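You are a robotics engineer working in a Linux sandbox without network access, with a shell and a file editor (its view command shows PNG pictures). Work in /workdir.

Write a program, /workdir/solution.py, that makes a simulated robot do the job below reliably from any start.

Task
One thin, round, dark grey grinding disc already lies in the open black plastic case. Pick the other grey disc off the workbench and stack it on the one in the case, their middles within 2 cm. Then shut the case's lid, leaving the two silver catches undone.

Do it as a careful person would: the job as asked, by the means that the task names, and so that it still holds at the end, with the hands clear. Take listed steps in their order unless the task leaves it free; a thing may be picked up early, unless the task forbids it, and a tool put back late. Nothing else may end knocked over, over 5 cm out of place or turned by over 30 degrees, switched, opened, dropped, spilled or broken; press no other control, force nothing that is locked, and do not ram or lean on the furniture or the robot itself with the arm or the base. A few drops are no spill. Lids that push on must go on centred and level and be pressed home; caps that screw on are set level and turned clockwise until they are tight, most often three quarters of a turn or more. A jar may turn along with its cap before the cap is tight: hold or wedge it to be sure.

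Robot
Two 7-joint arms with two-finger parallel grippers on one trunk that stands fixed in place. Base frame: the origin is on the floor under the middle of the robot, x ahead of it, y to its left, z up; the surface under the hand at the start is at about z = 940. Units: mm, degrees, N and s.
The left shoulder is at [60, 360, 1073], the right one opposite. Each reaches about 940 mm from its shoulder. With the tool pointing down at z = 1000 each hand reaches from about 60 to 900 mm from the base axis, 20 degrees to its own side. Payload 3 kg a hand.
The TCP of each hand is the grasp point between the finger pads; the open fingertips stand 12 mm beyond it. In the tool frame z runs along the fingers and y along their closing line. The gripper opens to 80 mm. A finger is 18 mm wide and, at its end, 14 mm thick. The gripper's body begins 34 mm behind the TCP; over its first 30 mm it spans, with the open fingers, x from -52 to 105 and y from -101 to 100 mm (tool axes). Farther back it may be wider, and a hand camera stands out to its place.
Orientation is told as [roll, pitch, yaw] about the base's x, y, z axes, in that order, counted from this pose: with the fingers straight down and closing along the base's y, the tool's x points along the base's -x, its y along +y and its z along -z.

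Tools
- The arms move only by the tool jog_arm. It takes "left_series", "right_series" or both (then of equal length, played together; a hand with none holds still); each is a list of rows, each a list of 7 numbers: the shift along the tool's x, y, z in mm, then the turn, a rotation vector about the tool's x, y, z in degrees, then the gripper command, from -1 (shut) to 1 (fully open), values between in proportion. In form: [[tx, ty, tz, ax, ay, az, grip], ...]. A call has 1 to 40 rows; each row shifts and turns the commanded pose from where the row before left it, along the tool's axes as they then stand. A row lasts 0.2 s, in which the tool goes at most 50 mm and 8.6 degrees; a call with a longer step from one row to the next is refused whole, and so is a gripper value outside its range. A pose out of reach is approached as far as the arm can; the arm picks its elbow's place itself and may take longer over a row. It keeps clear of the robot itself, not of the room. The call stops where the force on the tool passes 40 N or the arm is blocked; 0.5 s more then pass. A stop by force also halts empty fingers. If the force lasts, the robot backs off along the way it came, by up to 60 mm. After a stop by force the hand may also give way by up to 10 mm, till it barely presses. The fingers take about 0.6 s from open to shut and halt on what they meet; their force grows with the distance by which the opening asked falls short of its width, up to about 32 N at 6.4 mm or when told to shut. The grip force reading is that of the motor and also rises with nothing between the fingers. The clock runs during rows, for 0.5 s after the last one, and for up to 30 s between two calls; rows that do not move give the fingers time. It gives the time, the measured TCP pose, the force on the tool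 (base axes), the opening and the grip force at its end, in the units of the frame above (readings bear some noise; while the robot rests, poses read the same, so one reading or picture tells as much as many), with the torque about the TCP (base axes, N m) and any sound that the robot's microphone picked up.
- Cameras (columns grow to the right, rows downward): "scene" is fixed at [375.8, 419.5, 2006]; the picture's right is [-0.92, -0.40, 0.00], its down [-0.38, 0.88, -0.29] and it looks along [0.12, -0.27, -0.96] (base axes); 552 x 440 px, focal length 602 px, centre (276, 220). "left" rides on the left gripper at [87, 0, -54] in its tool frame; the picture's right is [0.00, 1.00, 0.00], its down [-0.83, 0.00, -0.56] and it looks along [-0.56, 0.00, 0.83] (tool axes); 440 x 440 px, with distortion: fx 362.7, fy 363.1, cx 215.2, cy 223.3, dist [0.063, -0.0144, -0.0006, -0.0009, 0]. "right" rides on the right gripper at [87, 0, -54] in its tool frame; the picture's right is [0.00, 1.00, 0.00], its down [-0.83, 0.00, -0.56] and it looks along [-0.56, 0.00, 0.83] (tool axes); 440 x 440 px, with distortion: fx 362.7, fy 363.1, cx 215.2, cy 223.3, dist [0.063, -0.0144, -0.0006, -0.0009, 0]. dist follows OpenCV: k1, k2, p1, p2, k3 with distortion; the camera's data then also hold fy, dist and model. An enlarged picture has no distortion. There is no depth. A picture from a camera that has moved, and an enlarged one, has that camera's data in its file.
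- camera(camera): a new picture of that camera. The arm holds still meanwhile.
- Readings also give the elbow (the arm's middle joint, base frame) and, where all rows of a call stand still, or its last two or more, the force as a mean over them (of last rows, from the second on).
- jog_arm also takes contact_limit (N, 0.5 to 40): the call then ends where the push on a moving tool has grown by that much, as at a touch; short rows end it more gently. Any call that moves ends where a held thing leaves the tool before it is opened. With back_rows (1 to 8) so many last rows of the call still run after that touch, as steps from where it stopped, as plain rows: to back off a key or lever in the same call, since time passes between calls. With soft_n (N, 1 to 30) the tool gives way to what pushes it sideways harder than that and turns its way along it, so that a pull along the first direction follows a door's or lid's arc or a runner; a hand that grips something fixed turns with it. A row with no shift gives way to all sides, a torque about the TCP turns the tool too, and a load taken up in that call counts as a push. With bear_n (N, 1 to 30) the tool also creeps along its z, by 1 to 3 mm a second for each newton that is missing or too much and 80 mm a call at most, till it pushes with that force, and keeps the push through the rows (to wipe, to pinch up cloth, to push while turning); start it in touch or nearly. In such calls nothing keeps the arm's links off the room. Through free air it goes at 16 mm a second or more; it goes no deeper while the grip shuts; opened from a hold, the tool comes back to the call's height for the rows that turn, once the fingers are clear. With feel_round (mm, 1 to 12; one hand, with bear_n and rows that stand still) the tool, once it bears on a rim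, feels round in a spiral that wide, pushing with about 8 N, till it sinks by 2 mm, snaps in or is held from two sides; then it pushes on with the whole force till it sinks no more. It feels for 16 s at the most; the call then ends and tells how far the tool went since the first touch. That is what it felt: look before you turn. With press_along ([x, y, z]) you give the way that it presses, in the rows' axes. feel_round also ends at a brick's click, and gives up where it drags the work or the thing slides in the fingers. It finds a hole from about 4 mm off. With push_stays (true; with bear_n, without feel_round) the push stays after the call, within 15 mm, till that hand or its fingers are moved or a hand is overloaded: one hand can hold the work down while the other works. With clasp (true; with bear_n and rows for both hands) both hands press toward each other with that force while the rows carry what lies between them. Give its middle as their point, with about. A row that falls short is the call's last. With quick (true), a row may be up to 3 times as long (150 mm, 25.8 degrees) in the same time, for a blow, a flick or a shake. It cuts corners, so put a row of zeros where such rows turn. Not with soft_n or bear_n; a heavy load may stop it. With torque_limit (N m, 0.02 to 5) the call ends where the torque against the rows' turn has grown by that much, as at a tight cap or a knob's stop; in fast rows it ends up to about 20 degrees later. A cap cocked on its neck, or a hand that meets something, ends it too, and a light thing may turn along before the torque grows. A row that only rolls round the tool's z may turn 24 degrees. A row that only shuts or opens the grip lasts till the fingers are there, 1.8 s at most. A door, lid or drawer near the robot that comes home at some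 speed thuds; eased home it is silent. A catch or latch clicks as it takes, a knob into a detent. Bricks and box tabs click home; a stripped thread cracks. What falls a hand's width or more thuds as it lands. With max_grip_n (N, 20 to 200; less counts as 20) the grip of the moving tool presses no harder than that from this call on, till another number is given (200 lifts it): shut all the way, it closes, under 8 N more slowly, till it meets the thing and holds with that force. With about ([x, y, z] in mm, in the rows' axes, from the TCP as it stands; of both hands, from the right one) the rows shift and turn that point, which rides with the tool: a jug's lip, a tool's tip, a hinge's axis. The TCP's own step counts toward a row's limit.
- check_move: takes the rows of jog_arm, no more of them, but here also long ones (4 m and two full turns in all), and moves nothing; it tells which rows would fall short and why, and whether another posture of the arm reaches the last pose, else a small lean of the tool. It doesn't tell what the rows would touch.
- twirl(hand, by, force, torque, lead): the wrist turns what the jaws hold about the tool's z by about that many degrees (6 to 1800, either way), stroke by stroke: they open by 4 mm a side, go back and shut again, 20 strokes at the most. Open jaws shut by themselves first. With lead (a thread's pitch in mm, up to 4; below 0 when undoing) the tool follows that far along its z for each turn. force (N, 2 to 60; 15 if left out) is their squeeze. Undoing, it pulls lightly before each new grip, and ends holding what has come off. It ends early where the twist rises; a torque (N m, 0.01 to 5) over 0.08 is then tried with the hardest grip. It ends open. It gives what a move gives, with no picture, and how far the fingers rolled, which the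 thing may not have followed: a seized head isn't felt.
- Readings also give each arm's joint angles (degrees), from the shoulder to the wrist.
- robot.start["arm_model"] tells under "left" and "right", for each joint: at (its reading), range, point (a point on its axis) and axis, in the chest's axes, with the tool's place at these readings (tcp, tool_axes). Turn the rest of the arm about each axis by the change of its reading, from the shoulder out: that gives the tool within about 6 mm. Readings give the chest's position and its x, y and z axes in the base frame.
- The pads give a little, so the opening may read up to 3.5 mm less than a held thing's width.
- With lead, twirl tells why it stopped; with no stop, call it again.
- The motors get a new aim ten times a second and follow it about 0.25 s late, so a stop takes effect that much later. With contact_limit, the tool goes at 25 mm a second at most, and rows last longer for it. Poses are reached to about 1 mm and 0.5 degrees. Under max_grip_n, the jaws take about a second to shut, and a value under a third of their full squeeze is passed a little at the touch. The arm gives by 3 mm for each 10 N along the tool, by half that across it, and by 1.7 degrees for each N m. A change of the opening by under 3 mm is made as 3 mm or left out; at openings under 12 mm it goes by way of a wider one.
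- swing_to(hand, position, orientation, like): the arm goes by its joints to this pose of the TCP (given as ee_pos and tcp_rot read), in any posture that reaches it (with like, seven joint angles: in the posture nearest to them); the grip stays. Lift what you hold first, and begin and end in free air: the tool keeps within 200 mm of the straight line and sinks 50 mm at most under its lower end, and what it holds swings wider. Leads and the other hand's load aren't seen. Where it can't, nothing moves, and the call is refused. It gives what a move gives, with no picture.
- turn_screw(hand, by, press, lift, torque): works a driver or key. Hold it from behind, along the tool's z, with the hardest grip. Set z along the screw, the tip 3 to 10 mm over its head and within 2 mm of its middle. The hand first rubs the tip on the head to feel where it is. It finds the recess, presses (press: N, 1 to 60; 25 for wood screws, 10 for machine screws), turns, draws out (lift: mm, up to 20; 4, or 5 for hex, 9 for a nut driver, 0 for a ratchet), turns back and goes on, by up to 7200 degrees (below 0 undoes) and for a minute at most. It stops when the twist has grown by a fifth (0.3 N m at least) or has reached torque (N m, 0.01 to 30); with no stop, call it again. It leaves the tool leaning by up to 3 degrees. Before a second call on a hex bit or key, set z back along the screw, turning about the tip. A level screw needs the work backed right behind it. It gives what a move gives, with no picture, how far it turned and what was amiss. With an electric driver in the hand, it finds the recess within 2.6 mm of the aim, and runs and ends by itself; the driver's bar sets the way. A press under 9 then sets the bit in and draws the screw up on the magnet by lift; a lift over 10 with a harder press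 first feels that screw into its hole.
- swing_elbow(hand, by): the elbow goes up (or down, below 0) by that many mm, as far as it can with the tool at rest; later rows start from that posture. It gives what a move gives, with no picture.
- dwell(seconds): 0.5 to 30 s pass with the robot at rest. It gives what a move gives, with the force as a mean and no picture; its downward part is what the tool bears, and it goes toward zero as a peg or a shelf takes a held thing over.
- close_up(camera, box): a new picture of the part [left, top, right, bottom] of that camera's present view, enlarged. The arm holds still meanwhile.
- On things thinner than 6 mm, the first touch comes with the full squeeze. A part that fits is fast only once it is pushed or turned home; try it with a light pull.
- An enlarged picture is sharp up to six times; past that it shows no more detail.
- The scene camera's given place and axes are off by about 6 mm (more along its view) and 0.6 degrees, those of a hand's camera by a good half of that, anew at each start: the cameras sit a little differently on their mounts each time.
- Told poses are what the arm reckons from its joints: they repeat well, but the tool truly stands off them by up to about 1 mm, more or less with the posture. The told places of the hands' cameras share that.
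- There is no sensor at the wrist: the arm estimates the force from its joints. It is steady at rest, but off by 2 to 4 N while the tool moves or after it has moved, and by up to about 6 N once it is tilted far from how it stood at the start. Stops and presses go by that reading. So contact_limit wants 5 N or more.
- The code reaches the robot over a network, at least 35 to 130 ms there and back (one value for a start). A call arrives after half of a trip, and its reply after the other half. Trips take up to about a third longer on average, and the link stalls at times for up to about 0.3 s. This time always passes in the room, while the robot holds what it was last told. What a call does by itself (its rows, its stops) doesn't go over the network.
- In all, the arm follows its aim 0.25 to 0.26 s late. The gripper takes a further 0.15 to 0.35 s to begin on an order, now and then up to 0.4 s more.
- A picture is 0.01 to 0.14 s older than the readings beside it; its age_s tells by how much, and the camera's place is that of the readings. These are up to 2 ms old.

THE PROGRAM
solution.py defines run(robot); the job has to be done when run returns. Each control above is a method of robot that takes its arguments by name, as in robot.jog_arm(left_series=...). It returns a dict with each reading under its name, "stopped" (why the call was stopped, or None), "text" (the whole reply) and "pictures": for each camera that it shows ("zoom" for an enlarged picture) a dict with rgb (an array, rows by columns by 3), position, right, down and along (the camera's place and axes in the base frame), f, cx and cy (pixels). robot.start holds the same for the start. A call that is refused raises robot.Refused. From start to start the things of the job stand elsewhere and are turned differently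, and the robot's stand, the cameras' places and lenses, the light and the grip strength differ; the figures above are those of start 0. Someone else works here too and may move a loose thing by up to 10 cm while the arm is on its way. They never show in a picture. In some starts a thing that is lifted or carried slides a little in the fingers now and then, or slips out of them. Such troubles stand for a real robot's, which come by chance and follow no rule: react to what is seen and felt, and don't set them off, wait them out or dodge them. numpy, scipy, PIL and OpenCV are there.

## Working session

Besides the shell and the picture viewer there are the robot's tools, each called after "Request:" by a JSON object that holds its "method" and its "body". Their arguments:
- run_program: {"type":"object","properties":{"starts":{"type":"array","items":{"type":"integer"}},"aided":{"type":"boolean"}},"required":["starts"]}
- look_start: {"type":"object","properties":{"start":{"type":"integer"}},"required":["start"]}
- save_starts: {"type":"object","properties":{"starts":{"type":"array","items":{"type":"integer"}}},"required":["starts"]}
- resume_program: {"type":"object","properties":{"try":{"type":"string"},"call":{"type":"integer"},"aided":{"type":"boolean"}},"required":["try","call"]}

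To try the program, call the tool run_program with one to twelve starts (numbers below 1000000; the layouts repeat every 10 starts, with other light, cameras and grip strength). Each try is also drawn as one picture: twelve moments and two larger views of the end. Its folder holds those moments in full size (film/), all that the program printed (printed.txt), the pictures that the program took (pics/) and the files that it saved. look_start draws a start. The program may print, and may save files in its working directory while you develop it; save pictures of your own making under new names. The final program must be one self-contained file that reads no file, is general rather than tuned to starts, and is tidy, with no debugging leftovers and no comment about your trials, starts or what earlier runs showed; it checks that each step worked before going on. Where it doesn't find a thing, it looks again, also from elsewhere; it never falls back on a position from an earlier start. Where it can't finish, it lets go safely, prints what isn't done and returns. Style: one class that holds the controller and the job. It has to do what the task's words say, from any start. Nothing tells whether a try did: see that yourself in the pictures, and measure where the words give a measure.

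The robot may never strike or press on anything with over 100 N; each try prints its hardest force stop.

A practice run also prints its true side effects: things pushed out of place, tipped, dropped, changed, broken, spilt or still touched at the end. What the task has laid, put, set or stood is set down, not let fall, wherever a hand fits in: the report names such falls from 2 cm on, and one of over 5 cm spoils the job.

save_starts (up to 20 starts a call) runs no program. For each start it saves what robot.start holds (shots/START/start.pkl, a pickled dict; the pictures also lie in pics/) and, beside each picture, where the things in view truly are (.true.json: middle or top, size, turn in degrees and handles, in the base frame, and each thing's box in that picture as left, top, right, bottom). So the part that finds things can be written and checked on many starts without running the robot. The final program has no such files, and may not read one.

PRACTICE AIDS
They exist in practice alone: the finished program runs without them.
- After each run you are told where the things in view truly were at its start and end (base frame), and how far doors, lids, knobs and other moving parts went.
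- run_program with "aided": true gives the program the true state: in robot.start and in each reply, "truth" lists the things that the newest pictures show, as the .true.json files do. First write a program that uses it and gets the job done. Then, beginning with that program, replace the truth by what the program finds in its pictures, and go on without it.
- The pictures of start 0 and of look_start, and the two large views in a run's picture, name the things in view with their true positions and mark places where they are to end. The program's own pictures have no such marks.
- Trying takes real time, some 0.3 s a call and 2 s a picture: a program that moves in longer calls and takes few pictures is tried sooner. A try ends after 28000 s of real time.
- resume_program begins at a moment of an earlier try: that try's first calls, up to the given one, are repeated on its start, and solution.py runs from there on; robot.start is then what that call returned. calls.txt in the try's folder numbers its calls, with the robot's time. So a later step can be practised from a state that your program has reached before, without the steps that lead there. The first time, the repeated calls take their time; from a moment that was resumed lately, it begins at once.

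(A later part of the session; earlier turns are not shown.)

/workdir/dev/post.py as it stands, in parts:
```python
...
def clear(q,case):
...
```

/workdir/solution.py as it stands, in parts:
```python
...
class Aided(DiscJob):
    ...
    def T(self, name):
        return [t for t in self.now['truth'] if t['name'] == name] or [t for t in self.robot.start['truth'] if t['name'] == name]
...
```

```bash
cd /workdir; cp dev/job.py dev/job_v0.py; cat > dev/job.py <<'E'
"""Stack the loose grinding disc on the one in the case, then shut the case's lid."""
import itertools

import cv2
import numpy as np
from scipy import ndimage, optimize
from scipy.spatial.transform import Rotation


class DiscJob:
    """The controller and the job. Lengths are in mm and angles in degrees.

    Heights count from the bench. The case's pose is (x, y, heading); its own frame has x toward
    the hinge and y along the hinge. The hand works with its camera on the side away from the
    lid, so that the fingers close along the case.
    """

    DISC_RADIUS, DISC_THICKNESS = 30.0, 5.0
    CASE_HEIGHT, CASE_FLOOR = 55.0, 4.0
    HINGE, LID_THICKNESS, LID_OPEN = np.array([66.0, 56.0]), 26.5, 110.0
    # Ground plans as (x low, x high, y low, y high), in the case's frame or in the hand's.
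    CASE_PLAN, LID_PLAN = (-95, 140, -108, 108), (78, 140, -108, 108)
    HAND_PLAN = (-110, 52, -101, 101)
    FINGERTIP = 12.4
    # Heights of the TCP.
    TRAVEL, INSPECT, HOVER, CARRY, PEEK = 250.0, 170.0, 115.0, 76.0, 38.0

    def __init__(self, robot):
        self.robot = robot
        self.now = dict(robot.start)
        self.bench = 940.0
        self.hand = 'left'
        self.opening = 80.0
        self.mount_error = np.zeros(3)
        self.case = None
        self.lower_disc = None
        self.in_hand = np.zeros(2)
        self.to_do = ['stack the disc', 'shut the lid']

    # ------------------------------------------------------------------ frames

    @staticmethod
    def turn(angle):
        c, s = np.cos(np.radians(angle)), np.sin(np.radians(angle))
        return np.array([[c, -s], [s, c]])

    @staticmethod
    def tool_axes(roll, pitch, yaw):
        axes = Rotation.from_euler('xyz', [roll, pitch, yaw], degrees=True).as_matrix()
        return axes @ np.diag([-1.0, 1.0, -1.0])

    def from_case(self, xy):
        return self.case[:2] + np.asarray(xy, float) @ self.turn(self.case[2]).T

    def to_case(self, xy):
        return (np.asarray(xy, float) - self.case[:2]) @ self.turn(self.case[2])

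    def over_case(self, xy):
        return bool((np.abs(self.to_case(xy)) < [65, 105]).all())

    def placed(self, points, poses):
        """A thing's points in the base frame, for each pose (x, y, heading) on the bench."""
        poses = np.atleast_2d(poses)
        xy = poses[:, None, :2] + points[:, :2] @ self.turn(poses[:, 2]).T
        return np.dstack([xy, np.broadcast_to(self.bench + points[:, 2], xy.shape[:2])])

    @property
    def side(self):
        return 1 if self.hand == 'left' else -1

    @property
    def xy(self):
        return np.array(self.now[self.hand + '_ee_pos'][:2])

    @property
    def height(self):
        return self.now[self.hand + '_ee_pos'][2] - self.bench

    @property
    def yaw(self):
        return self.now[self.hand + '_tcp_rot'][2]

    @property
    def axes(self):
        return self.tool_axes(*self.now[self.hand + '_tcp_rot'])

    @property
    def holding(self):
        width = self.now[self.hand + '_gripper_width']
        return self.opening == 0 and abs(width - 2 * self.DISC_RADIUS + 2) < 4

    # ------------------------------------------------------------------ moving

    def call(self, control, **arguments):
        reply = getattr(self.robot, control)(**arguments)
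        self.now.update(reply)
        return reply

    def jog(self, rows, **limits):
        """Play rows of shift and turn with the present opening. Tell if they were stopped."""
        rows = [[*map(float, row), self.opening / 40 - 1] for row in rows]
        for first in range(0, len(rows), 40):
            series = {self.hand + '_series': rows[first:first + 40]}
            if self.call('jog_arm', **series, **limits)['stopped']:
                return True
        return False

    def leg(self, xy, height, yaw=None, step=49.0, roll=0.0, pitch=0.0):
        """A straight piece of the TCP's way: its end pose and the longest step on it."""
        axes = self.tool_axes(roll, pitch, self.yaw if yaw is None else yaw)
        return np.array([*xy, self.bench + height]), axes, step

    def shift(self, by, step):
        """A leg by that much from where the hand is, without turning."""
        return np.add(self.now[self.hand + '_ee_pos'], by), self.axes, step

    def try_move(self, *legs, **limits):
        """Move along the legs. Tell if the arm was stopped on the way."""
        place, axes, rows = np.array(self.now[self.hand + '_ee_pos']), self.axes, []
        for goal, goal_axes, step in legs:
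            turn = Rotation.from_matrix(axes.T @ goal_axes).as_rotvec(degrees=True)
            count = int(max(np.linalg.norm(goal - place) / step, np.linalg.norm(turn) / 8.4)) + 1
            for _ in range(count):
                rows.append([*(axes.T @ (goal - place) / count), *(turn / count)])
                axes = axes @ Rotation.from_rotvec(turn / count, degrees=True).as_matrix()
            place = goal
        return self.jog(rows, **limits)

    def move(self, *legs):
        """Move through free air."""
        stopped = self.try_move(*legs)
        if stopped or np.linalg.norm(legs[-1][0] - self.now[self.hand + '_ee_pos']) > 10:
            raise RuntimeError('the arm does not get to where it has to go')

    def touch_down(self, lowest, force=6):
        """Sink gently, to that height at most. Tell if something was felt."""
        return self.try_move(self.shift([0, 0, lowest - self.height], 1.0), contact_limit=force)

    def rise(self, height):
        self.move(self.shift([0, 0, max(height - self.height, 0)], 25))

    def set_opening(self, opening):
        if opening != self.opening:
            self.opening = opening
            self.jog(np.zeros((2, 6)))

    def arm_shape(self, joints):
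        """The TCP, its axes and the elbow's lean toward the robot's middle at joint angles."""
        model = self.robot.start['arm_model'][self.hand]
        axes, origin = np.array(self.now['chest axes']).T, np.array(self.now['chest position'])
        points = []
        for point, axis, angle in zip(model['point'], model['axis'], joints - model['at']):
            points.append(axes @ point + origin)
            turn = Rotation.from_rotvec(np.multiply(axis, angle), degrees=True).as_matrix()
            axes, origin = axes @ turn, origin + axes @ (point - turn @ point)
        line = (points[5] - points[0]) / np.linalg.norm(points[5] - points[0])
        elbow, across = points[3] - points[0], np.cross(line, [0, 0, 1])
        lean = np.degrees(np.arctan2(self.side * elbow @ across, elbow @ np.cross(across, line)))
        return axes @ model['tcp'] + origin, axes @ np.array(model['tool_axes']).T, lean

    def lean_elbow(self, wanted):
        """Lean the elbow toward the robot's middle, in small swings, with the tool at rest."""
        joints = np.array(self.now[self.hand + '_joint angles'])
        place, axes, lean = self.arm_shape(joints)
        pose = {'position': self.now[self.hand + '_ee_pos'], 'orientation': [0.0, 0.0, self.yaw]}
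        low, high = np.array(self.robot.start['arm_model'][self.hand]['range']).T

        def misfit(angles, goal):
            tcp, tcp_axes, leaning = self.arm_shape(angles)
            twist = Rotation.from_matrix(axes.T @ tcp_axes).as_rotvec(degrees=True)
            return np.r_[tcp - place, 5 * twist, leaning - goal]

        for goal in np.linspace(lean, wanted, int((abs(wanted - lean) + 17) / 25) + 1)[1:]:
            joints = optimize.least_squares(misfit, np.clip(joints, low + 5, high - 5), args=(goal,),
                                            bounds=(low + 4, high - 4)).x
            if self.call('swing_to', hand=self.hand, like=joints.tolist(), **pose)['stopped']:
                raise RuntimeError('the elbow is blocked')

    # ------------------------------------------------------------------ room for the hand

    def gap(self, poses, plan):
        """The least distance of the hand, at poses (x, y, yaw), from a ground plan of the case."""
        x0, x1, y0, y1 = self.HAND_PLAN
        hand = np.mgrid[x0:x1:9j, y0:y1:11j, 0:1].reshape(3, -1).T
        points = self.to_case(self.placed(hand, poses)[..., :2])
        beyond = np.maximum(np.array(plan[::2]) - points, points - np.array(plan[1::2]))
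        return np.linalg.norm(np.maximum(beyond, 0), axis=2).min()

    def misses_lid(self, start, end):
        return self.gap(np.linspace(start, end, 20), self.LID_PLAN) > 10

    def grasp_yaw(self, xy):
        """The yaw nearest to the case's at which the hand fits down beside it, or None."""
        for turn in sorted(range(-120, 121, 5), key=abs):
            if self.gap([*xy, self.case[2] + turn], self.CASE_PLAN) > 12:
                return self.case[2] + turn
        return None

    def way_round_lid(self, end):
        """The quickest way, as poses (x, y, yaw), to a pose at carrying height."""
        start = np.array([*self.xy, self.yaw])
        ways = [[start, end]]
        for x, y, part in itertools.product(range(-20, 321, 20), range(-450, 451, 30), (0, 0.5, 1)):
            ways.append([start, [*self.from_case([x, y]), start[2] + part * (end[2] - start[2])], end])

        def duration(way):
            steps = np.diff(way, axis=0)
            return np.maximum(np.hypot(*steps[:, :2].T) / 49, abs(steps[:, 2]) / 8.4).sum() + len(way)

        for way in sorted(ways, key=duration):
            if all(self.misses_lid(a, b) for a, b in zip(way, way[1:])):
                return way[1:]
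        raise RuntimeError('there is no way round the lid')

    def travel(self, xy, height, yaw):
        """Take the empty hand to a pose, over the lid if need be. Far to the side it goes only
        low and with the elbow leaning in, so that the arm stays over the middle of the bench."""
        def near_case(place):
            return np.array([place[0], np.clip(place[1], self.case[1] - 280, self.case[1] + 280)])

        short = np.linalg.norm(xy - self.xy) < 150 and self.CARRY - 5 < self.height < self.TRAVEL - 5
        if not (short and self.misses_lid([*self.xy, self.yaw], [*xy, yaw])):
            lean = np.clip(0.35 * (self.side * (xy[1] - self.case[1]) - 130), 15, 60)
            if self.height < self.CARRY - 5:
                self.rise(self.CARRY)
            self.move(self.leg(near_case(self.xy), max(self.height, self.TRAVEL)))
            if lean > 15:
                self.lean_elbow(lean)
            self.move(self.leg(near_case(xy), self.TRAVEL, yaw))
            if height < self.TRAVEL and not self.over_case(xy):
                self.lean_elbow(lean)
        self.move(self.leg(xy, height, yaw, step=25))

    # ------------------------------------------------------------------ seeing

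    def picture(self):
        """A picture from the working hand, with the camera where it truly sits."""
        picture = self.call('camera', camera=self.hand)['pictures'][self.hand]
        return {**picture, 'position': picture['position'] - self.axes @ self.mount_error}

    def scene(self):
        return self.call('camera', camera='scene')['pictures']['scene']

    @staticmethod
    def project(picture, points):
        axes = np.array([picture['right'], picture['down'], picture['along']])
        seen = (points - picture['position']) @ axes.T
        flat = seen[..., :2] / np.maximum(seen[..., 2:], 1.0)
        k1, k2 = picture.get('dist', (0, 0))[:2]
        square = np.minimum((flat ** 2).sum(axis=-1, keepdims=True), 1.0)
        focal = [picture['f'], picture.get('fy', picture['f'])]
        return flat * (1 + k1 * square + k2 * square ** 2) * focal + [picture['cx'], picture['cy']]

    @staticmethod
    def view(picture, ground):
        """The picture with a shade that is low on grey things against brown wood (ground
        'bench') or on a grey disc against black plastic (ground 'case')."""
        rgb = np.log(cv2.GaussianBlur(picture['rgb'].astype(np.float32), (0, 0), 0.8) + 8)
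        red, blue = rgb[..., 0], rgb[..., 2]
        return {**picture, 'shade': 2 * red - blue if ground == 'bench' else -2 * blue}

    @staticmethod
    def sample(view, pixels):
        return ndimage.map_coordinates(view['shade'], pixels.T[::-1], order=1, cval=np.nan).T

    @staticmethod
    def circle(radius, height=0.0, count=24):
        angles = np.linspace(0, 2 * np.pi, count, endpoint=False)
        return np.column_stack([radius * np.cos(angles), radius * np.sin(angles), np.full(count, height)])

    def case_solids(self, lid):
        """The corner points of the body and of the lid at that angle, in the case's frame."""
        def slab(half, *heights):
            ring = self.circle(11)[:, :2] @ self.turn(7.5)
            plan = ring + np.sign(ring) * (np.array(half) - 11)
            return np.vstack([np.column_stack([plan, np.full(len(plan), z)]) for z in heights])

        cover = slab((63, 103), self.HINGE[1] + 5, self.HINGE[1] + 22)
        cover[:, ::2] = self.HINGE + (cover[:, ::2] - self.HINGE) @ self.turn(lid)
        return slab((61, 103), 0, self.CASE_HEIGHT), cover

    def disc_face(self, x, y, height, roll=0.0, pitch=0.0):
        """The rim of a disc's top face; roll and pitch are about the case's axes."""
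        tilt = Rotation.from_euler('xyz', [roll, pitch, self.case[2]], degrees=True)
        return tilt.apply(self.circle(self.DISC_RADIUS)) + [x, y, self.bench + height]

    def outline_steps(self, view, solids, reach):
        """The rise in shade across 96 points of each convex solid's outline, measured that many
        pixels to both sides. It is nan out of view and where another solid adjoins."""
        hulls = [cv2.convexHull(self.project(view, solid).astype(np.float32))[:, 0] for solid in solids]
        sides = [np.roll(hull, -1, axis=0) - hull for hull in hulls]
        steps = []
        for own, hull in enumerate(hulls):
            lengths = np.linalg.norm(sides[own], axis=1) + 1e-6
            ends = np.cumsum(lengths)
            along = (np.arange(96) + 0.5) / 96 * ends[-1]
            index = np.searchsorted(ends, along)
            heading = sides[own][index] / lengths[index, None]
            points = hull[index] + heading * (along - ends[index] + lengths[index])[:, None]
            out = reach * heading[:, ::-1] * [1, -1]
            step = self.sample(view, points + out) - self.sample(view, points - out)
            for other in set(range(len(hulls))) - {own}:
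                offsets = (points + out)[:, None] - hulls[other]
                inside = sides[other][:, 0] * offsets[..., 1] >= sides[other][:, 1] * offsets[..., 0]
                step[inside.all(axis=1)] = np.nan
            steps.append(step)
        return np.array(steps)

    def fit(self, views, solids, guess, doubt, units=1.0):
        """Fit solids(values) to outlines, from coarse to fine, from a guess that is off by up to
        doubt. Give the values and the share of the first solid's outline that shows."""
        def steps(values, reach):
            return np.hstack([self.outline_steps(view, solids(values), reach) for view in views])

        values = np.array(guess, float)
        scale = views[0]['f'] / np.linalg.norm(solids(values)[0].mean(axis=0) - views[0]['position'])
        widest = max(doubt * scale, 2.0)
        for reach in np.geomspace(widest, 1.5, int(np.log2(widest / 1.5)) + 2):
            simplex = values + np.eye(len(values) + 1, len(values), -1) * units * reach / scale
            values = optimize.minimize(
                lambda v: -np.nan_to_num(np.tanh(steps(v, reach))).mean(), values, method='Nelder-Mead',
                options={'initial_simplex': simplex, 'xatol': 0.1, 'fatol': 1e-3}).x
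        return values, np.mean(steps(values, 2.5)[0] > 0.25)

    def candidates(self, view, poses, inside, outside, apart, count):
        """The poses at which a thing's points are most evenly darker than the points round it."""
        inner, outer = (self.sample(view, self.project(view, self.placed(points, poses)))
                        for points in (inside, outside))
        seen = np.isfinite(inner).sum(axis=1, keepdims=True)
        mean = np.nansum(inner, axis=1, keepdims=True) / np.maximum(seen, 1)
        spread = np.nan_to_num(np.abs(inner - mean), nan=0.5).mean(axis=1)
        score = np.nan_to_num(np.tanh(2 * (outer - mean)), nan=0.3).mean(axis=1) - spread
        found = []
        while len(found) < count and score.max() > 0.1:
            found.append(poses[score.argmax()])
            score[np.linalg.norm(poses - found[-1], axis=1) < apart] = -1
        return found

    def fit_case(self, picture, guess, lid, doubt):
        solids = self.case_solids(lid)[::1 if lid > 60 else -1]
        return self.fit([self.view(picture, 'bench')],
                        lambda pose: [self.placed(solid, pose)[0] for solid in solids],
                        guess, doubt, [1, 1, 0.5])

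    def case_in(self, picture):
        """The pose of the open case, searched for anywhere on the bench, or None."""
        poses = np.mgrid[300:850:20, -500:500:20, -175:180:15].reshape(3, -1).T.astype(float)
        solids = self.case_solids(self.LID_OPEN)
        inside = np.vstack([0.75 * solid[::2] + 0.25 * solid.mean(axis=0) for solid in solids])
        corners = np.vstack(solids)[::2]
        outside = corners + (corners - corners.mean(axis=0)) * [0.3, 0.3, 0]
        fits = [self.fit_case(picture, pose, self.LID_OPEN, 20)
                for pose in self.candidates(self.view(picture, 'bench'), poses, inside, outside, 50, 10)]
        pose, share = max(fits, key=lambda fit: fit[1], default=(None, 0))
        return pose if share > 0.5 else None

    def fit_bench_disc(self, picture, guess, doubt):
        solid = np.vstack([self.circle(self.DISC_RADIUS, z) for z in (0, self.DISC_THICKNESS)])
        return self.fit([self.view(picture, 'bench')], lambda xy: self.placed(solid, [*xy, 0]), guess, doubt)

    def bench_discs(self, picture, middle, span, least):
        """What looks like a disc lying on the bench, best first: at least that share of its
        outline shows."""
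        poses = np.mgrid[-span:span:7, -span:span:7, 0:1].reshape(3, -1).T + [*middle, 0.0]
        poses = poses[(np.abs(self.to_case(poses[:, :2])) > [75, 115]).any(axis=1)]
        inside = np.vstack([self.circle(22, 3, 12), self.circle(11, 3, 6)])
        found = self.candidates(self.view(picture, 'bench'), poses, inside, self.circle(39, 0, 16), 40, 5)
        fits = sorted((self.fit_bench_disc(picture, pose[:2], 8) for pose in found), key=lambda fit: -fit[1])
        return [xy for xy, share in fits if share >= least]

    def disc_below(self, least=0.55):
        """The disc on the bench under the hand, or None."""
        return next(iter(self.bench_discs(self.picture(), self.xy, 160, least)), None)

    def disc_in_scene(self):
        """The disc on the bench as the fixed camera sees it, proved in a close-up, or None."""
        scene = self.scene()
        for xy in self.bench_discs(scene, [600, 0], 800, 0.7):
            rim = self.project(scene, self.placed(self.circle(70), [*xy, 0])[0])
            box = np.clip([rim.min(axis=0), rim.max(axis=0)], 0, scene['rgb'].shape[1::-1])
            zoom = self.call('close_up', camera='scene', box=box.astype(int).ravel().tolist())
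            xy, share = self.fit_bench_disc(zoom['pictures']['zoom'], xy, 4)
            if share > 0.75:
                return xy
        return None

    def case_discs(self, picture, count):
        """Places in the case at which a disc may lie, best first."""
        spots = self.from_case(np.mgrid[-45:46:3, -81:82:3].reshape(2, -1).T)
        top = self.CASE_FLOOR + self.DISC_THICKNESS
        inside = np.vstack([self.circle(24, top, 12), self.circle(12, top, 6)])
        found = self.candidates(self.view(picture, 'case'), np.pad(spots, ((0, 0), (0, 1))),
                                inside, self.circle(36, top, 16), 20, count)
        return [pose[:2] for pose in found]

    def lone_disc(self, picture):
        """The middle (x, y, height) of the top face of a single disc in the case, or None."""
        views, top = [self.view(picture, 'case')], self.CASE_FLOOR + self.DISC_THICKNESS
        for xy in self.case_discs(picture, 2):
            face, share = self.fit(views, lambda v: [self.disc_face(*v)], [*xy, top], 4, [1, 1, 3])
            if share > 0.85 and abs(face[2] - top) < 25:
                return face
        return None

    # ------------------------------------------------------------------ finding things

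    def find_case(self):
        """Find the case and choose the hand. Give the loose disc's place if it shows."""
        for aside in (300, 400):
            for self.hand in ('right', 'left'):
                if self.side * self.xy[1] < aside:
                    self.move(self.leg([self.xy[0], self.side * aside], self.height))
            for camera in ('scene', 'left', 'right'):
                self.case = self.case_in(self.call('camera', camera=camera)['pictures'][camera])
                if self.case is not None:
                    disc = self.disc_in_scene()
                    self.hand = 'left' if self.case[1] + (0 if disc is None else disc[1]) > 0 else 'right'
                    if self.calibrate():
                        return disc
        raise RuntimeError('the open case with a disc in it is not to be seen')

    def calibrate(self):
        """Find how the hand's camera sits, from how the disc in the case seems to shift as the
        hand turns. Then measure the case. Tell if all that worked."""
        self.mount_error = np.zeros(3)
        heading, faces, axes = self.case[2], [], []
        for xy, yaw in ((self.from_case([0, 0]), heading + 60 * self.side), (self.from_case([-20, 0]), heading)):
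            self.travel(xy, self.TRAVEL, yaw)
            faces.append(self.lone_disc(self.picture()))
            axes.append(self.axes[:2, :2])
            if faces[-1] is None:
                return False
        sideways = np.linalg.solve(axes[0] - axes[1], faces[0][:2] - faces[1][:2])
        if np.linalg.norm(sideways) > 20:
            return False
        along = self.CASE_FLOOR + self.DISC_THICKNESS - np.mean(faces, axis=0)[2]
        self.mount_error = np.array([*sideways, along])
        self.lower_disc = faces[1][:2] - axes[1] @ sideways
        return self.measure_case(self.LID_OPEN)

    def measure_case(self, lid):
        """Measure the case anew from above. Tell if it is seen with its lid at that angle."""
        self.travel(self.from_case([-20, 0]), self.TRAVEL, self.case[2])
        pose, share = self.fit_case(self.picture(), self.case, lid, 24)
        if share > 0.6:
            self.case = pose
        return share > 0.6

    def search_bench(self):
        """Look for the loose disc from one place after another."""
        for x, y, turn in ((0, 0, 0), (0, 180, 0), (0, 200, 50), (150, 250, 20), (60, 260, 100),
                           (0, 0, -50), (250, 0, 0)):
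            self.travel(self.from_case([x, self.side * y]), self.TRAVEL, self.case[2] + self.side * turn)
            found = self.bench_discs(self.picture(), self.xy, 500, 0.8)
            disc = found[0] if found else self.disc_in_scene()
            if disc is not None:
                return disc
        raise RuntimeError('the loose disc is not to be seen')

    def inspect_case(self):
        """Look into the case from two places. Give the top face (x, y, height, roll, pitch) of
        the upper disc, or None if only one disc is in there."""
        pictures = []
        for y in (-45, 45):
            self.travel(self.from_case([0, y]), self.INSPECT, self.case[2])
            pictures.append(self.picture())
        views = [self.view(picture, 'case') for picture in pictures]
        low = self.CASE_FLOOR + self.DISC_THICKNESS
        high = low + self.DISC_THICKNESS
        face, share = self.fit(views, lambda v: [self.disc_face(*v)], [*self.lower_disc, low], 4)
        whole = share > 0.9
        if whole and face[2] > (low + high) / 2:
            self.lower_disc = face[:2]
            return np.array([*face[:2], high, 0, 0])

        def pair(v):
            return [self.disc_face(*v[2:]), self.disc_face(*v[:2], low)]

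        def shown(v):
            steps = np.hstack([self.outline_steps(view, pair(v), 2.5) for view in views])
            return np.sum(steps > 0.25) / steps.shape[1], np.mean(steps[np.isfinite(steps)] > 0.25)

        guesses = [xy for picture in pictures for xy in self.case_discs(picture, 3)]
        guesses += [] if whole else list(self.lower_disc + self.circle(10, count=4)[:, :2])
        fits = []
        for xy in guesses:
            values = self.fit(views, pair, [*self.lower_disc, *xy, high], 8)[0]
            if np.linalg.norm(values[:2] - values[2:4]) > 0.8 * self.DISC_RADIUS:
                values = self.fit(views, pair, [*values, 0, 0], 5, [0.3, 0.3, 1, 1, 1, 3, 3])[0]
            else:
                values = self.fit(views, lambda v: pair([*v, high]), values[:4], 3)[0]
                values = np.array([*values, high, 0, 0])
            if shown(values)[1] > 0.75 and not (whole and shown(values)[0] < 1.3):
                fits.append(values)
        if not fits:
            return None
        best = max(fits, key=lambda v: shown(v)[0])
        self.lower_disc = best[:2]
        return best[2:]

    # ------------------------------------------------------------------ the disc

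    def drag(self, start, top, by, yaw, pitch=0.0):
        """Slide a disc with the shut fingertips, bearing on its top at that height."""
        self.travel(start, self.HOVER, yaw)
        self.set_opening(0)
        self.move(self.leg(start, self.HOVER, yaw, pitch=pitch),
                  self.leg(start, top + self.FINGERTIP + 10, yaw, 10, pitch=pitch))
        if self.touch_down(top + self.FINGERTIP - 6):
            self.try_move(self.shift([*by, 0], 6), bear_n=6)
        self.rise(self.HOVER)
        self.set_opening(80)

    def drag_from_case(self, disc):
        """Slide the disc away from the case's end, till the hand fits round it."""
        x, y = self.to_case(disc)
        away = np.sign(y)
        start, yaw = self.from_case([x, y + 18 * away]), self.case[2] - 90 * away
        if abs(y) < 125:
            raise RuntimeError('the hand has no room at the loose disc')
        self.drag(start, self.DISC_THICKNESS, self.from_case([x, 245 * away]) - disc, yaw, pitch=-10)

    def grip_on_bench(self, disc):
        """Try to close the fingers on the disc, looking again on the way down, since it may be
        moved. Give its place as last seen, or None."""
        yaw = self.grasp_yaw(disc)
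        if yaw is None:
            self.drag_from_case(disc)
            return self.disc_below()
        self.travel(disc, self.HOVER, yaw)
        seen = self.disc_below()
        if seen is None or np.linalg.norm(seen - disc) > 5:
            return seen
        self.move(self.leg(seen, self.PEEK, yaw, step=12))
        disc = self.disc_below()
        if disc is not None and np.linalg.norm(seen - disc) < 5:
            self.move(self.leg(disc, self.FINGERTIP + 9, yaw, step=6))
            self.touch_down(self.FINGERTIP - 6)
            if self.height < self.FINGERTIP + 2.5:
                self.set_opening(0)
            disc = self.disc_below() if self.holding else None
            if disc is not None:
                self.in_hand = (disc - self.xy) @ self.turn(self.yaw)
                if abs(self.in_hand[0]) < 7:
                    return disc
            self.set_opening(80)
        self.rise(self.HOVER)
        return self.disc_below()

    def grip_in_case(self, face):
        """Try to close the fingers on a disc that has fallen into the case."""
        x, y = self.to_case(face[:2])
        if abs(y) > 46:
            self.drag(face[:2], face[2], self.from_case([x, 36 * np.sign(y)]) - face[:2], self.case[2])
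            return
        roll = np.clip(face[3], -12, 12) if face[3] * y > 0 and abs(y) > 10 else 0.0
        tcp = self.from_case([x, y - 10 * np.sin(np.radians(roll))])
        lowest = face[2] - self.DISC_THICKNESS + self.FINGERTIP + 0.5
        self.travel(tcp, self.HOVER, self.case[2])
        self.set_opening(68)
        self.move(self.leg(tcp, self.CARRY + 10, self.case[2], 15, roll),
                  self.leg(tcp, lowest + 14, self.case[2], 8, roll))
        if self.touch_down(lowest):
            self.jog([[0, 0, -0.7, 0, 0, 0]])
        self.set_opening(0)
        self.in_hand = np.zeros(2)
        if not self.holding:
            self.set_opening(68)
            self.rise(self.HOVER)
            self.set_opening(80)

    def set_on_lower_disc(self):
        """Carry the held disc to the one in the case and set it down. Tell if it got there."""
        heading = self.case[2]
        goal = self.lower_disc - self.turn(heading) @ self.in_hand
        rest = self.CASE_FLOOR + self.DISC_THICKNESS + self.FINGERTIP
        if self.over_case(self.xy):
            legs = [self.leg(self.xy, rest + 20, heading, 15), self.leg(goal, rest + 20, heading, 30)]
        else:
            way = self.way_round_lid(np.array([*goal, heading]))
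            legs = [self.leg(self.xy, self.CARRY), *(self.leg(pose[:2], self.CARRY, pose[2]) for pose in way)]
        if not self.try_move(*legs, self.leg(goal, rest + 8, heading, 10)):
            self.touch_down(rest - 4)
        if self.holding and (self.height > rest + 14 or np.linalg.norm(self.xy - goal) > 10):
            raise RuntimeError('something is in the way of the disc')
        arrived = self.holding
        if arrived:
            self.jog([[0, 0, -1, 0, 0, 0]])
            self.set_opening(68)
        self.rise(self.HOVER)
        self.set_opening(80)
        return arrived

    def stack_disc(self, disc):
        set_down = fell_near_case = False
        for _ in range(20):
            if disc is not None:
                disc = self.grip_on_bench(disc)
            else:
                face = self.inspect_case() if fell_near_case else None
                if face is None:
                    disc = self.search_bench()
                elif set_down and np.linalg.norm(face[:2] - self.lower_disc) < 12:
                    return
                else:
                    self.grip_in_case(face)
            if self.holding:
                set_down = self.set_on_lower_disc()
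                fell_near_case = np.linalg.norm(self.to_case(self.xy)) < 200
                disc = None if set_down else self.disc_below()
        raise RuntimeError('the disc does not get onto the other one')

    # ------------------------------------------------------------------ the lid

    def lid_leg(self, angle, step):
        """The leg to where the shut fingertips bear on the lid when it stands at that angle."""
        x, z = self.HINGE + self.turn(-angle) @ [-116, self.LID_THICKNESS + 2.5]
        return self.leg(self.from_case([x + 9, 0]), z + self.FINGERTIP, self.case[2], step)

    def shut_lid(self):
        shut = self.CASE_HEIGHT + self.LID_THICKNESS + self.FINGERTIP
        for _ in range(3):
            lid = next((angle for angle in np.arange(self.LID_OPEN, -1, -10) if self.measure_case(angle)), None)
            if lid is None:
                raise RuntimeError('the case is not where it was')
            behind = self.lid_leg(lid + 12, 15)
            self.travel(behind[0][:2], self.TRAVEL, self.case[2])
            self.set_opening(0)
            self.move(behind)
            arc = [self.lid_leg(angle, 6) for angle in np.arange(lid + 10, 0, -5)]
            if not self.try_move(*arc, contact_limit=25):
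                self.touch_down(shut - 8, force=15)
            pressed_home = abs(self.height - shut) < 3
            self.rise(self.TRAVEL)
            self.set_opening(80)
            if pressed_home and self.measure_case(0):
                return
        raise RuntimeError('the lid does not shut')

    # ------------------------------------------------------------------ the job

    def let_go(self):
        """Set down whatever is held where the hand is, and lift the hand clear."""
        if self.holding:
            self.touch_down(self.FINGERTIP - 2)
            self.set_opening(68)
        self.try_move(self.shift([0, 0, max(self.HOVER - self.height, 20)], 15))

    def run(self):
        try:
            self.stack_disc(self.find_case())
            self.to_do.pop(0)
            self.shut_lid()
            print('Done: the disc is stacked and the lid is shut.')
        except (RuntimeError, self.robot.Refused) as reason:
            self.let_go()
            print(f'Not done: {" and ".join(self.to_do)}; {reason}.')


def run(robot):
    DiscJob(robot).run()
E
cat > dev/log.py <<'E'


class Logged(DiscJob):
    drop = None
    shots = []
    known = {}
    def call(self, control, **a):
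        rep = super().call(control, **a)
        tr = rep.get('truth')
        if tr:
            for t in tr:
                if t['name'] == 'bit case': self.true_case = np.array([*t['centre'][:2], t['yaw'] + 90.])
        for k, p in (rep.get('pictures') or {}).items():
            self.shots.append(dict(cam=k, pic=p, truth=tr, hand=self.hand, axes=self.axes, err=self.mount_error.copy(), case=None if self.case is None else self.case.copy(), lower=self.lower_disc))
        s = (rep.get('stopped') or '')
        if s and 'changed' not in s:
            print('  t', rep['clock'], 'at', self.to_case(self.xy).round(), round(self.height, 1), s.split(':', 1)[-1][:40])
        return rep
    def state(self):
        o = []
        for t in self.now.get('truth') or []:
            if t['name'].startswith('grinding'):
                x, y = self.to_case(t['centre'][:2]).round().astype(int)
                o.append('%s(%d,%d,%d t%d%s)' % (t['name'][9], x, y, t['centre'][2] - 940, t['tilt'], ' y%d' % (t['yaw'] + 10) if 'point' in t['name'] else ''))
        return ' '.join(sorted(o))
    def calibrate(self):
        ok = super().calibrate()
        print('calib', ok, self.mount_error.round(1), 'case', self.case.round(1), 'lower', None if self.lower_disc is None else self.lower_disc.round(1))
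        return ok
    def inspect_case(self):
        f = super().inspect_case()
        print('insp', None if f is None else np.r_[self.to_case(f[:2]), f[2:]].round(1), 'low', self.to_case(self.lower_disc).round(1), self.state())
        return f
    def grip_on_bench(self, disc):
        d = super().grip_on_bench(disc)
        print('bench', self.to_case(disc).round(), '->', None if d is None else self.to_case(d).round(), 'HELD %s yaw %d' % (self.in_hand.round(1), self.yaw) if self.holding else '')
        return d
    def grip_in_case(self, face):
        super().grip_in_case(face); print('incase', self.holding, round(self.height, 1), self.now[self.hand + '_gripper_width'])
    def search_bench(self):
        print('search', self.state()); return super().search_bench()
    def set_on_lower_disc(self):
        if self.drop and not self.over_case(self.xy):
            import random
            self.drops = getattr(self, 'drops', 0) + 1
            u = random.uniform(*self.drop); h = self.case[2]
            way = self.way_round_lid(np.array([*self.from_case([2, -40]), h]))
            if self.drops < 6:
                rows = []; jog = self.jog
                self.jog = lambda r, **k: rows.extend(r)
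                self.try_move(self.leg(self.xy, self.CARRY), *(self.leg(p[:2], self.CARRY, p[2]) for p in way[:-1]), self.leg(self.from_case([2, u + 98]), self.CARRY, h), self.leg(self.from_case([2, u + 98 - 48.5 * min(4, int((u + 140) / 48.5))]), self.CARRY, h))
                self.jog = jog; n = min(4, int((u + 140) / 48.5))
                self.call('jog_arm', **{self.hand + '_series': [[*map(float, r), -1 if i < len(rows) - n else 1] for i, r in enumerate(rows)]})
                self.opening = 80; self.rise(self.HOVER); self.set_opening(68); self.set_opening(80)
                self.picture(); print('DROP', round(u), self.state()); return False
        return super().set_on_lower_disc()
    def run(self):
        import pickle
        try: super().run()
        finally: pickle.dump(self.shots, open('shots.pkl', 'wb'))


def run(robot):
    Logged(robot).run()
E
cat dev/job.py dev/log.py > solution.py; python -c "import solution"
```

```text
(no output)
```

Request:
{"method": "run_program", "body": {"starts": [100,109], "aided": true}}

```text
start 100: the program ran to its end; ended at 81 s after 63 calls; force stops 0; side effects: none; picture: runs/013_start100/film.png
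truly, at the start (base frame, mm): grinding disc middle [660.0, 464.0, 942.0], turned 163.0 degrees; grinding disc middle [495.0, 95.0, 946.0], turned 180.0 degrees; bit case lid middle [599.0, 117.0, 1054.0], turned to 110.0 degrees (shut 0.0, open 110.0); right catch of the bit case middle [408.0, 48.0, 970.0], turned to 70.0 degrees (shut 0.0, open 70.0); left catch of the bit case middle [444.0, 248.0, 970.0], turned to 70.0 degrees (shut 0.0, open 70.0); brown paper middle [412.0, -80.0, 941.0], its own corners [[446.0, 23.0, 940.0], [361.0, 16.0, 940.0], [378.0, -183.0, 940.0], [463.0, -176.0, 940.0]], 100% lying open; bit case middle [500.0, 135.0, 967.0], turned -100.0 degrees; grinding point middle [509.0, 194.0, 951.0], turned -10.0 degrees; grinding point middle [504.0, 165.0, 951.0], turned -10.0 degrees
truly, at the end (base frame, mm): grinding disc middle [494.0, 96.0, 951.0], turned 161.0 degrees; bit case lid middle [499.0, 135.0, 1009.0], turned to -0.0 degrees (shut 0.0, open 110.0); bit case middle [500.0, 135.0, 967.0], turned -100.0 degrees; left catch of the bit case middle [444.0, 248.0, 970.0], turned to 70.0 degrees (shut 0.0, open 70.0); right catch of the bit case middle [408.0, 48.0, 970.0], turned to 70.0 degrees (shut 0.0, open 70.0); brown paper middle [412.0, -80.0, 941.0], its own corners [[446.0, 23.0, 940.0], [361.0, 16.0, 940.0], [378.0, -183.0, 940.0], [463.0, -176.0, 940.0]], 100% lying open; rag middle [571.0, -297.0, 954.0], its own corners [[580.0, -276.0, 941.0], [488.0, -247.0, 941.0], [577.0, -405.0, 941.0], [700.0, -310.0, 941.0]], 27% lying open
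truly, parts that move: bit case lid turns from 0 (shut) to 110 (open) degrees: 110 at the start, -0 to 110 on the way, -0 at the end; right catch of the bit case turns from 0 (shut) to 70 (open) degrees: 70 at the start, 70 to 70 on the way, 70 at the end; left catch of the bit case turns from 0 (shut) to 70 (open) degrees: 70 at the start, 70 to 70 on the way, 70 at the end; radio volume knob turns from 0 (shut) to 270 (open) degrees: 0 at the start, 0 to 0 on the way, 0 at the end; radio tuning knob turns from 0 (shut) to 270 (open) degrees: 0 at the start, 0 to 0 on the way, 0 at the end
calib True [-1.3 -0.5  5.2] case [501.6 134.5 -10.1] lower [496.4  95.5]
bench [109. 342.] -> [100. 352.] 
bench [100. 352.] -> [174. 348.] 
bench [174. 348.] -> [175. 348.] HELD [-0.8  0.5] yaw -10
insp [  1.  -38.8  14.    0.    0. ] low [  1.  -38.8] d(-1,-39,11 t0) d(0,-40,6 t0) p(-3,30,11 t0 y0) p(-3,60,11 t0 y0)
Done: the disc is stacked and the lid is shut.

start 109: the program ran to its end; ended at 110 s after 107 calls; force stops 0; side effects: none; picture: runs/013_start109/film.png
truly, at the start (base frame, mm): grinding disc middle [489.0, 652.0, 942.0], turned -89.0 degrees; grinding disc middle [445.0, 145.0, 946.0], turned 180.0 degrees; bit case lid middle [550.0, 167.0, 1054.0], turned to 110.0 degrees (shut 0.0, open 110.0); right catch of the bit case middle [358.0, 98.0, 970.0], turned to 70.0 degrees (shut 0.0, open 70.0); brown paper middle [362.0, -30.0, 941.0], its own corners [[396.0, 73.0, 940.0], [311.0, 66.0, 940.0], [328.0, -133.0, 940.0], [413.0, -126.0, 940.0]], 100% lying open; left catch of the bit case middle [394.0, 298.0, 970.0], turned to 70.0 degrees (shut 0.0, open 70.0); bit case middle [450.0, 185.0, 967.0], turned -100.0 degrees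; grinding point middle [454.0, 215.0, 951.0], turned -10.0 degrees; grinding point middle [459.0, 244.0, 951.0], turned -10.0 degrees
truly, at the end (base frame, mm): grinding disc middle [447.0, 145.0, 951.0], turned -90.0 degrees; bit case lid middle [449.0, 185.0, 1009.0], turned to -0.0 degrees (shut 0.0, open 110.0); bit case middle [450.0, 185.0, 967.0], turned -100.0 degrees; left catch of the bit case middle [394.0, 298.0, 970.0], turned to 70.0 degrees (shut 0.0, open 70.0); right catch of the bit case middle [358.0, 98.0, 970.0], turned to 70.0 degrees (shut 0.0, open 70.0); brown paper middle [362.0, -30.0, 941.0], its own corners [[396.0, 73.0, 940.0], [311.0, 66.0, 940.0], [328.0, -133.0, 940.0], [413.0, -126.0, 940.0]], 100% lying open; rag middle [521.0, -247.0, 954.0], its own corners [[530.0, -226.0, 941.0], [438.0, -197.0, 941.0], [527.0, -355.0, 941.0], [650.0, -260.0, 941.0]], 27% lying open; squeeze bottle middle [625.0, -520.0, 1060.0], turned 180.0 degrees
truly, parts that move: bit case lid turns from 0 (shut) to 110 (open) degrees: 110 at the start, -0 to 110 on the way, -0 at the end; right catch of the bit case turns from 0 (shut) to 70 (open) degrees: 70 at the start, 70 to 70 on the way, 70 at the end; left catch of the bit case turns from 0 (shut) to 70 (open) degrees: 70 at the start, 70 to 70 on the way, 70 at the end; radio volume knob turns from 0 (shut) to 270 (open) degrees: 0 at the start, 0 to 0 on the way, 0 at the end; radio tuning knob turns from 0 (shut) to 270 (open) degrees: 0 at the start, 0 to 0 on the way, 0 at the end
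calib True [ 1.4 -3.5  0.8] case [449.7 185.3  -9.6] lower [444.5 145.8]
bench [-47. 472.] -> [-40. 467.] 
bench [-40. 467.] -> [-41. 468.] HELD [-1.   0.8] yaw -9
insp [  4.5 -39.6  14.    0.    0. ] low [  4.5 -39.6] d(2,-41,6 t0) d(4,-40,11 t0) p(-1,30,11 t0 y0) p(-1,59,11 t0 y0)
Not done: shut the lid; the case is not where it was.
```

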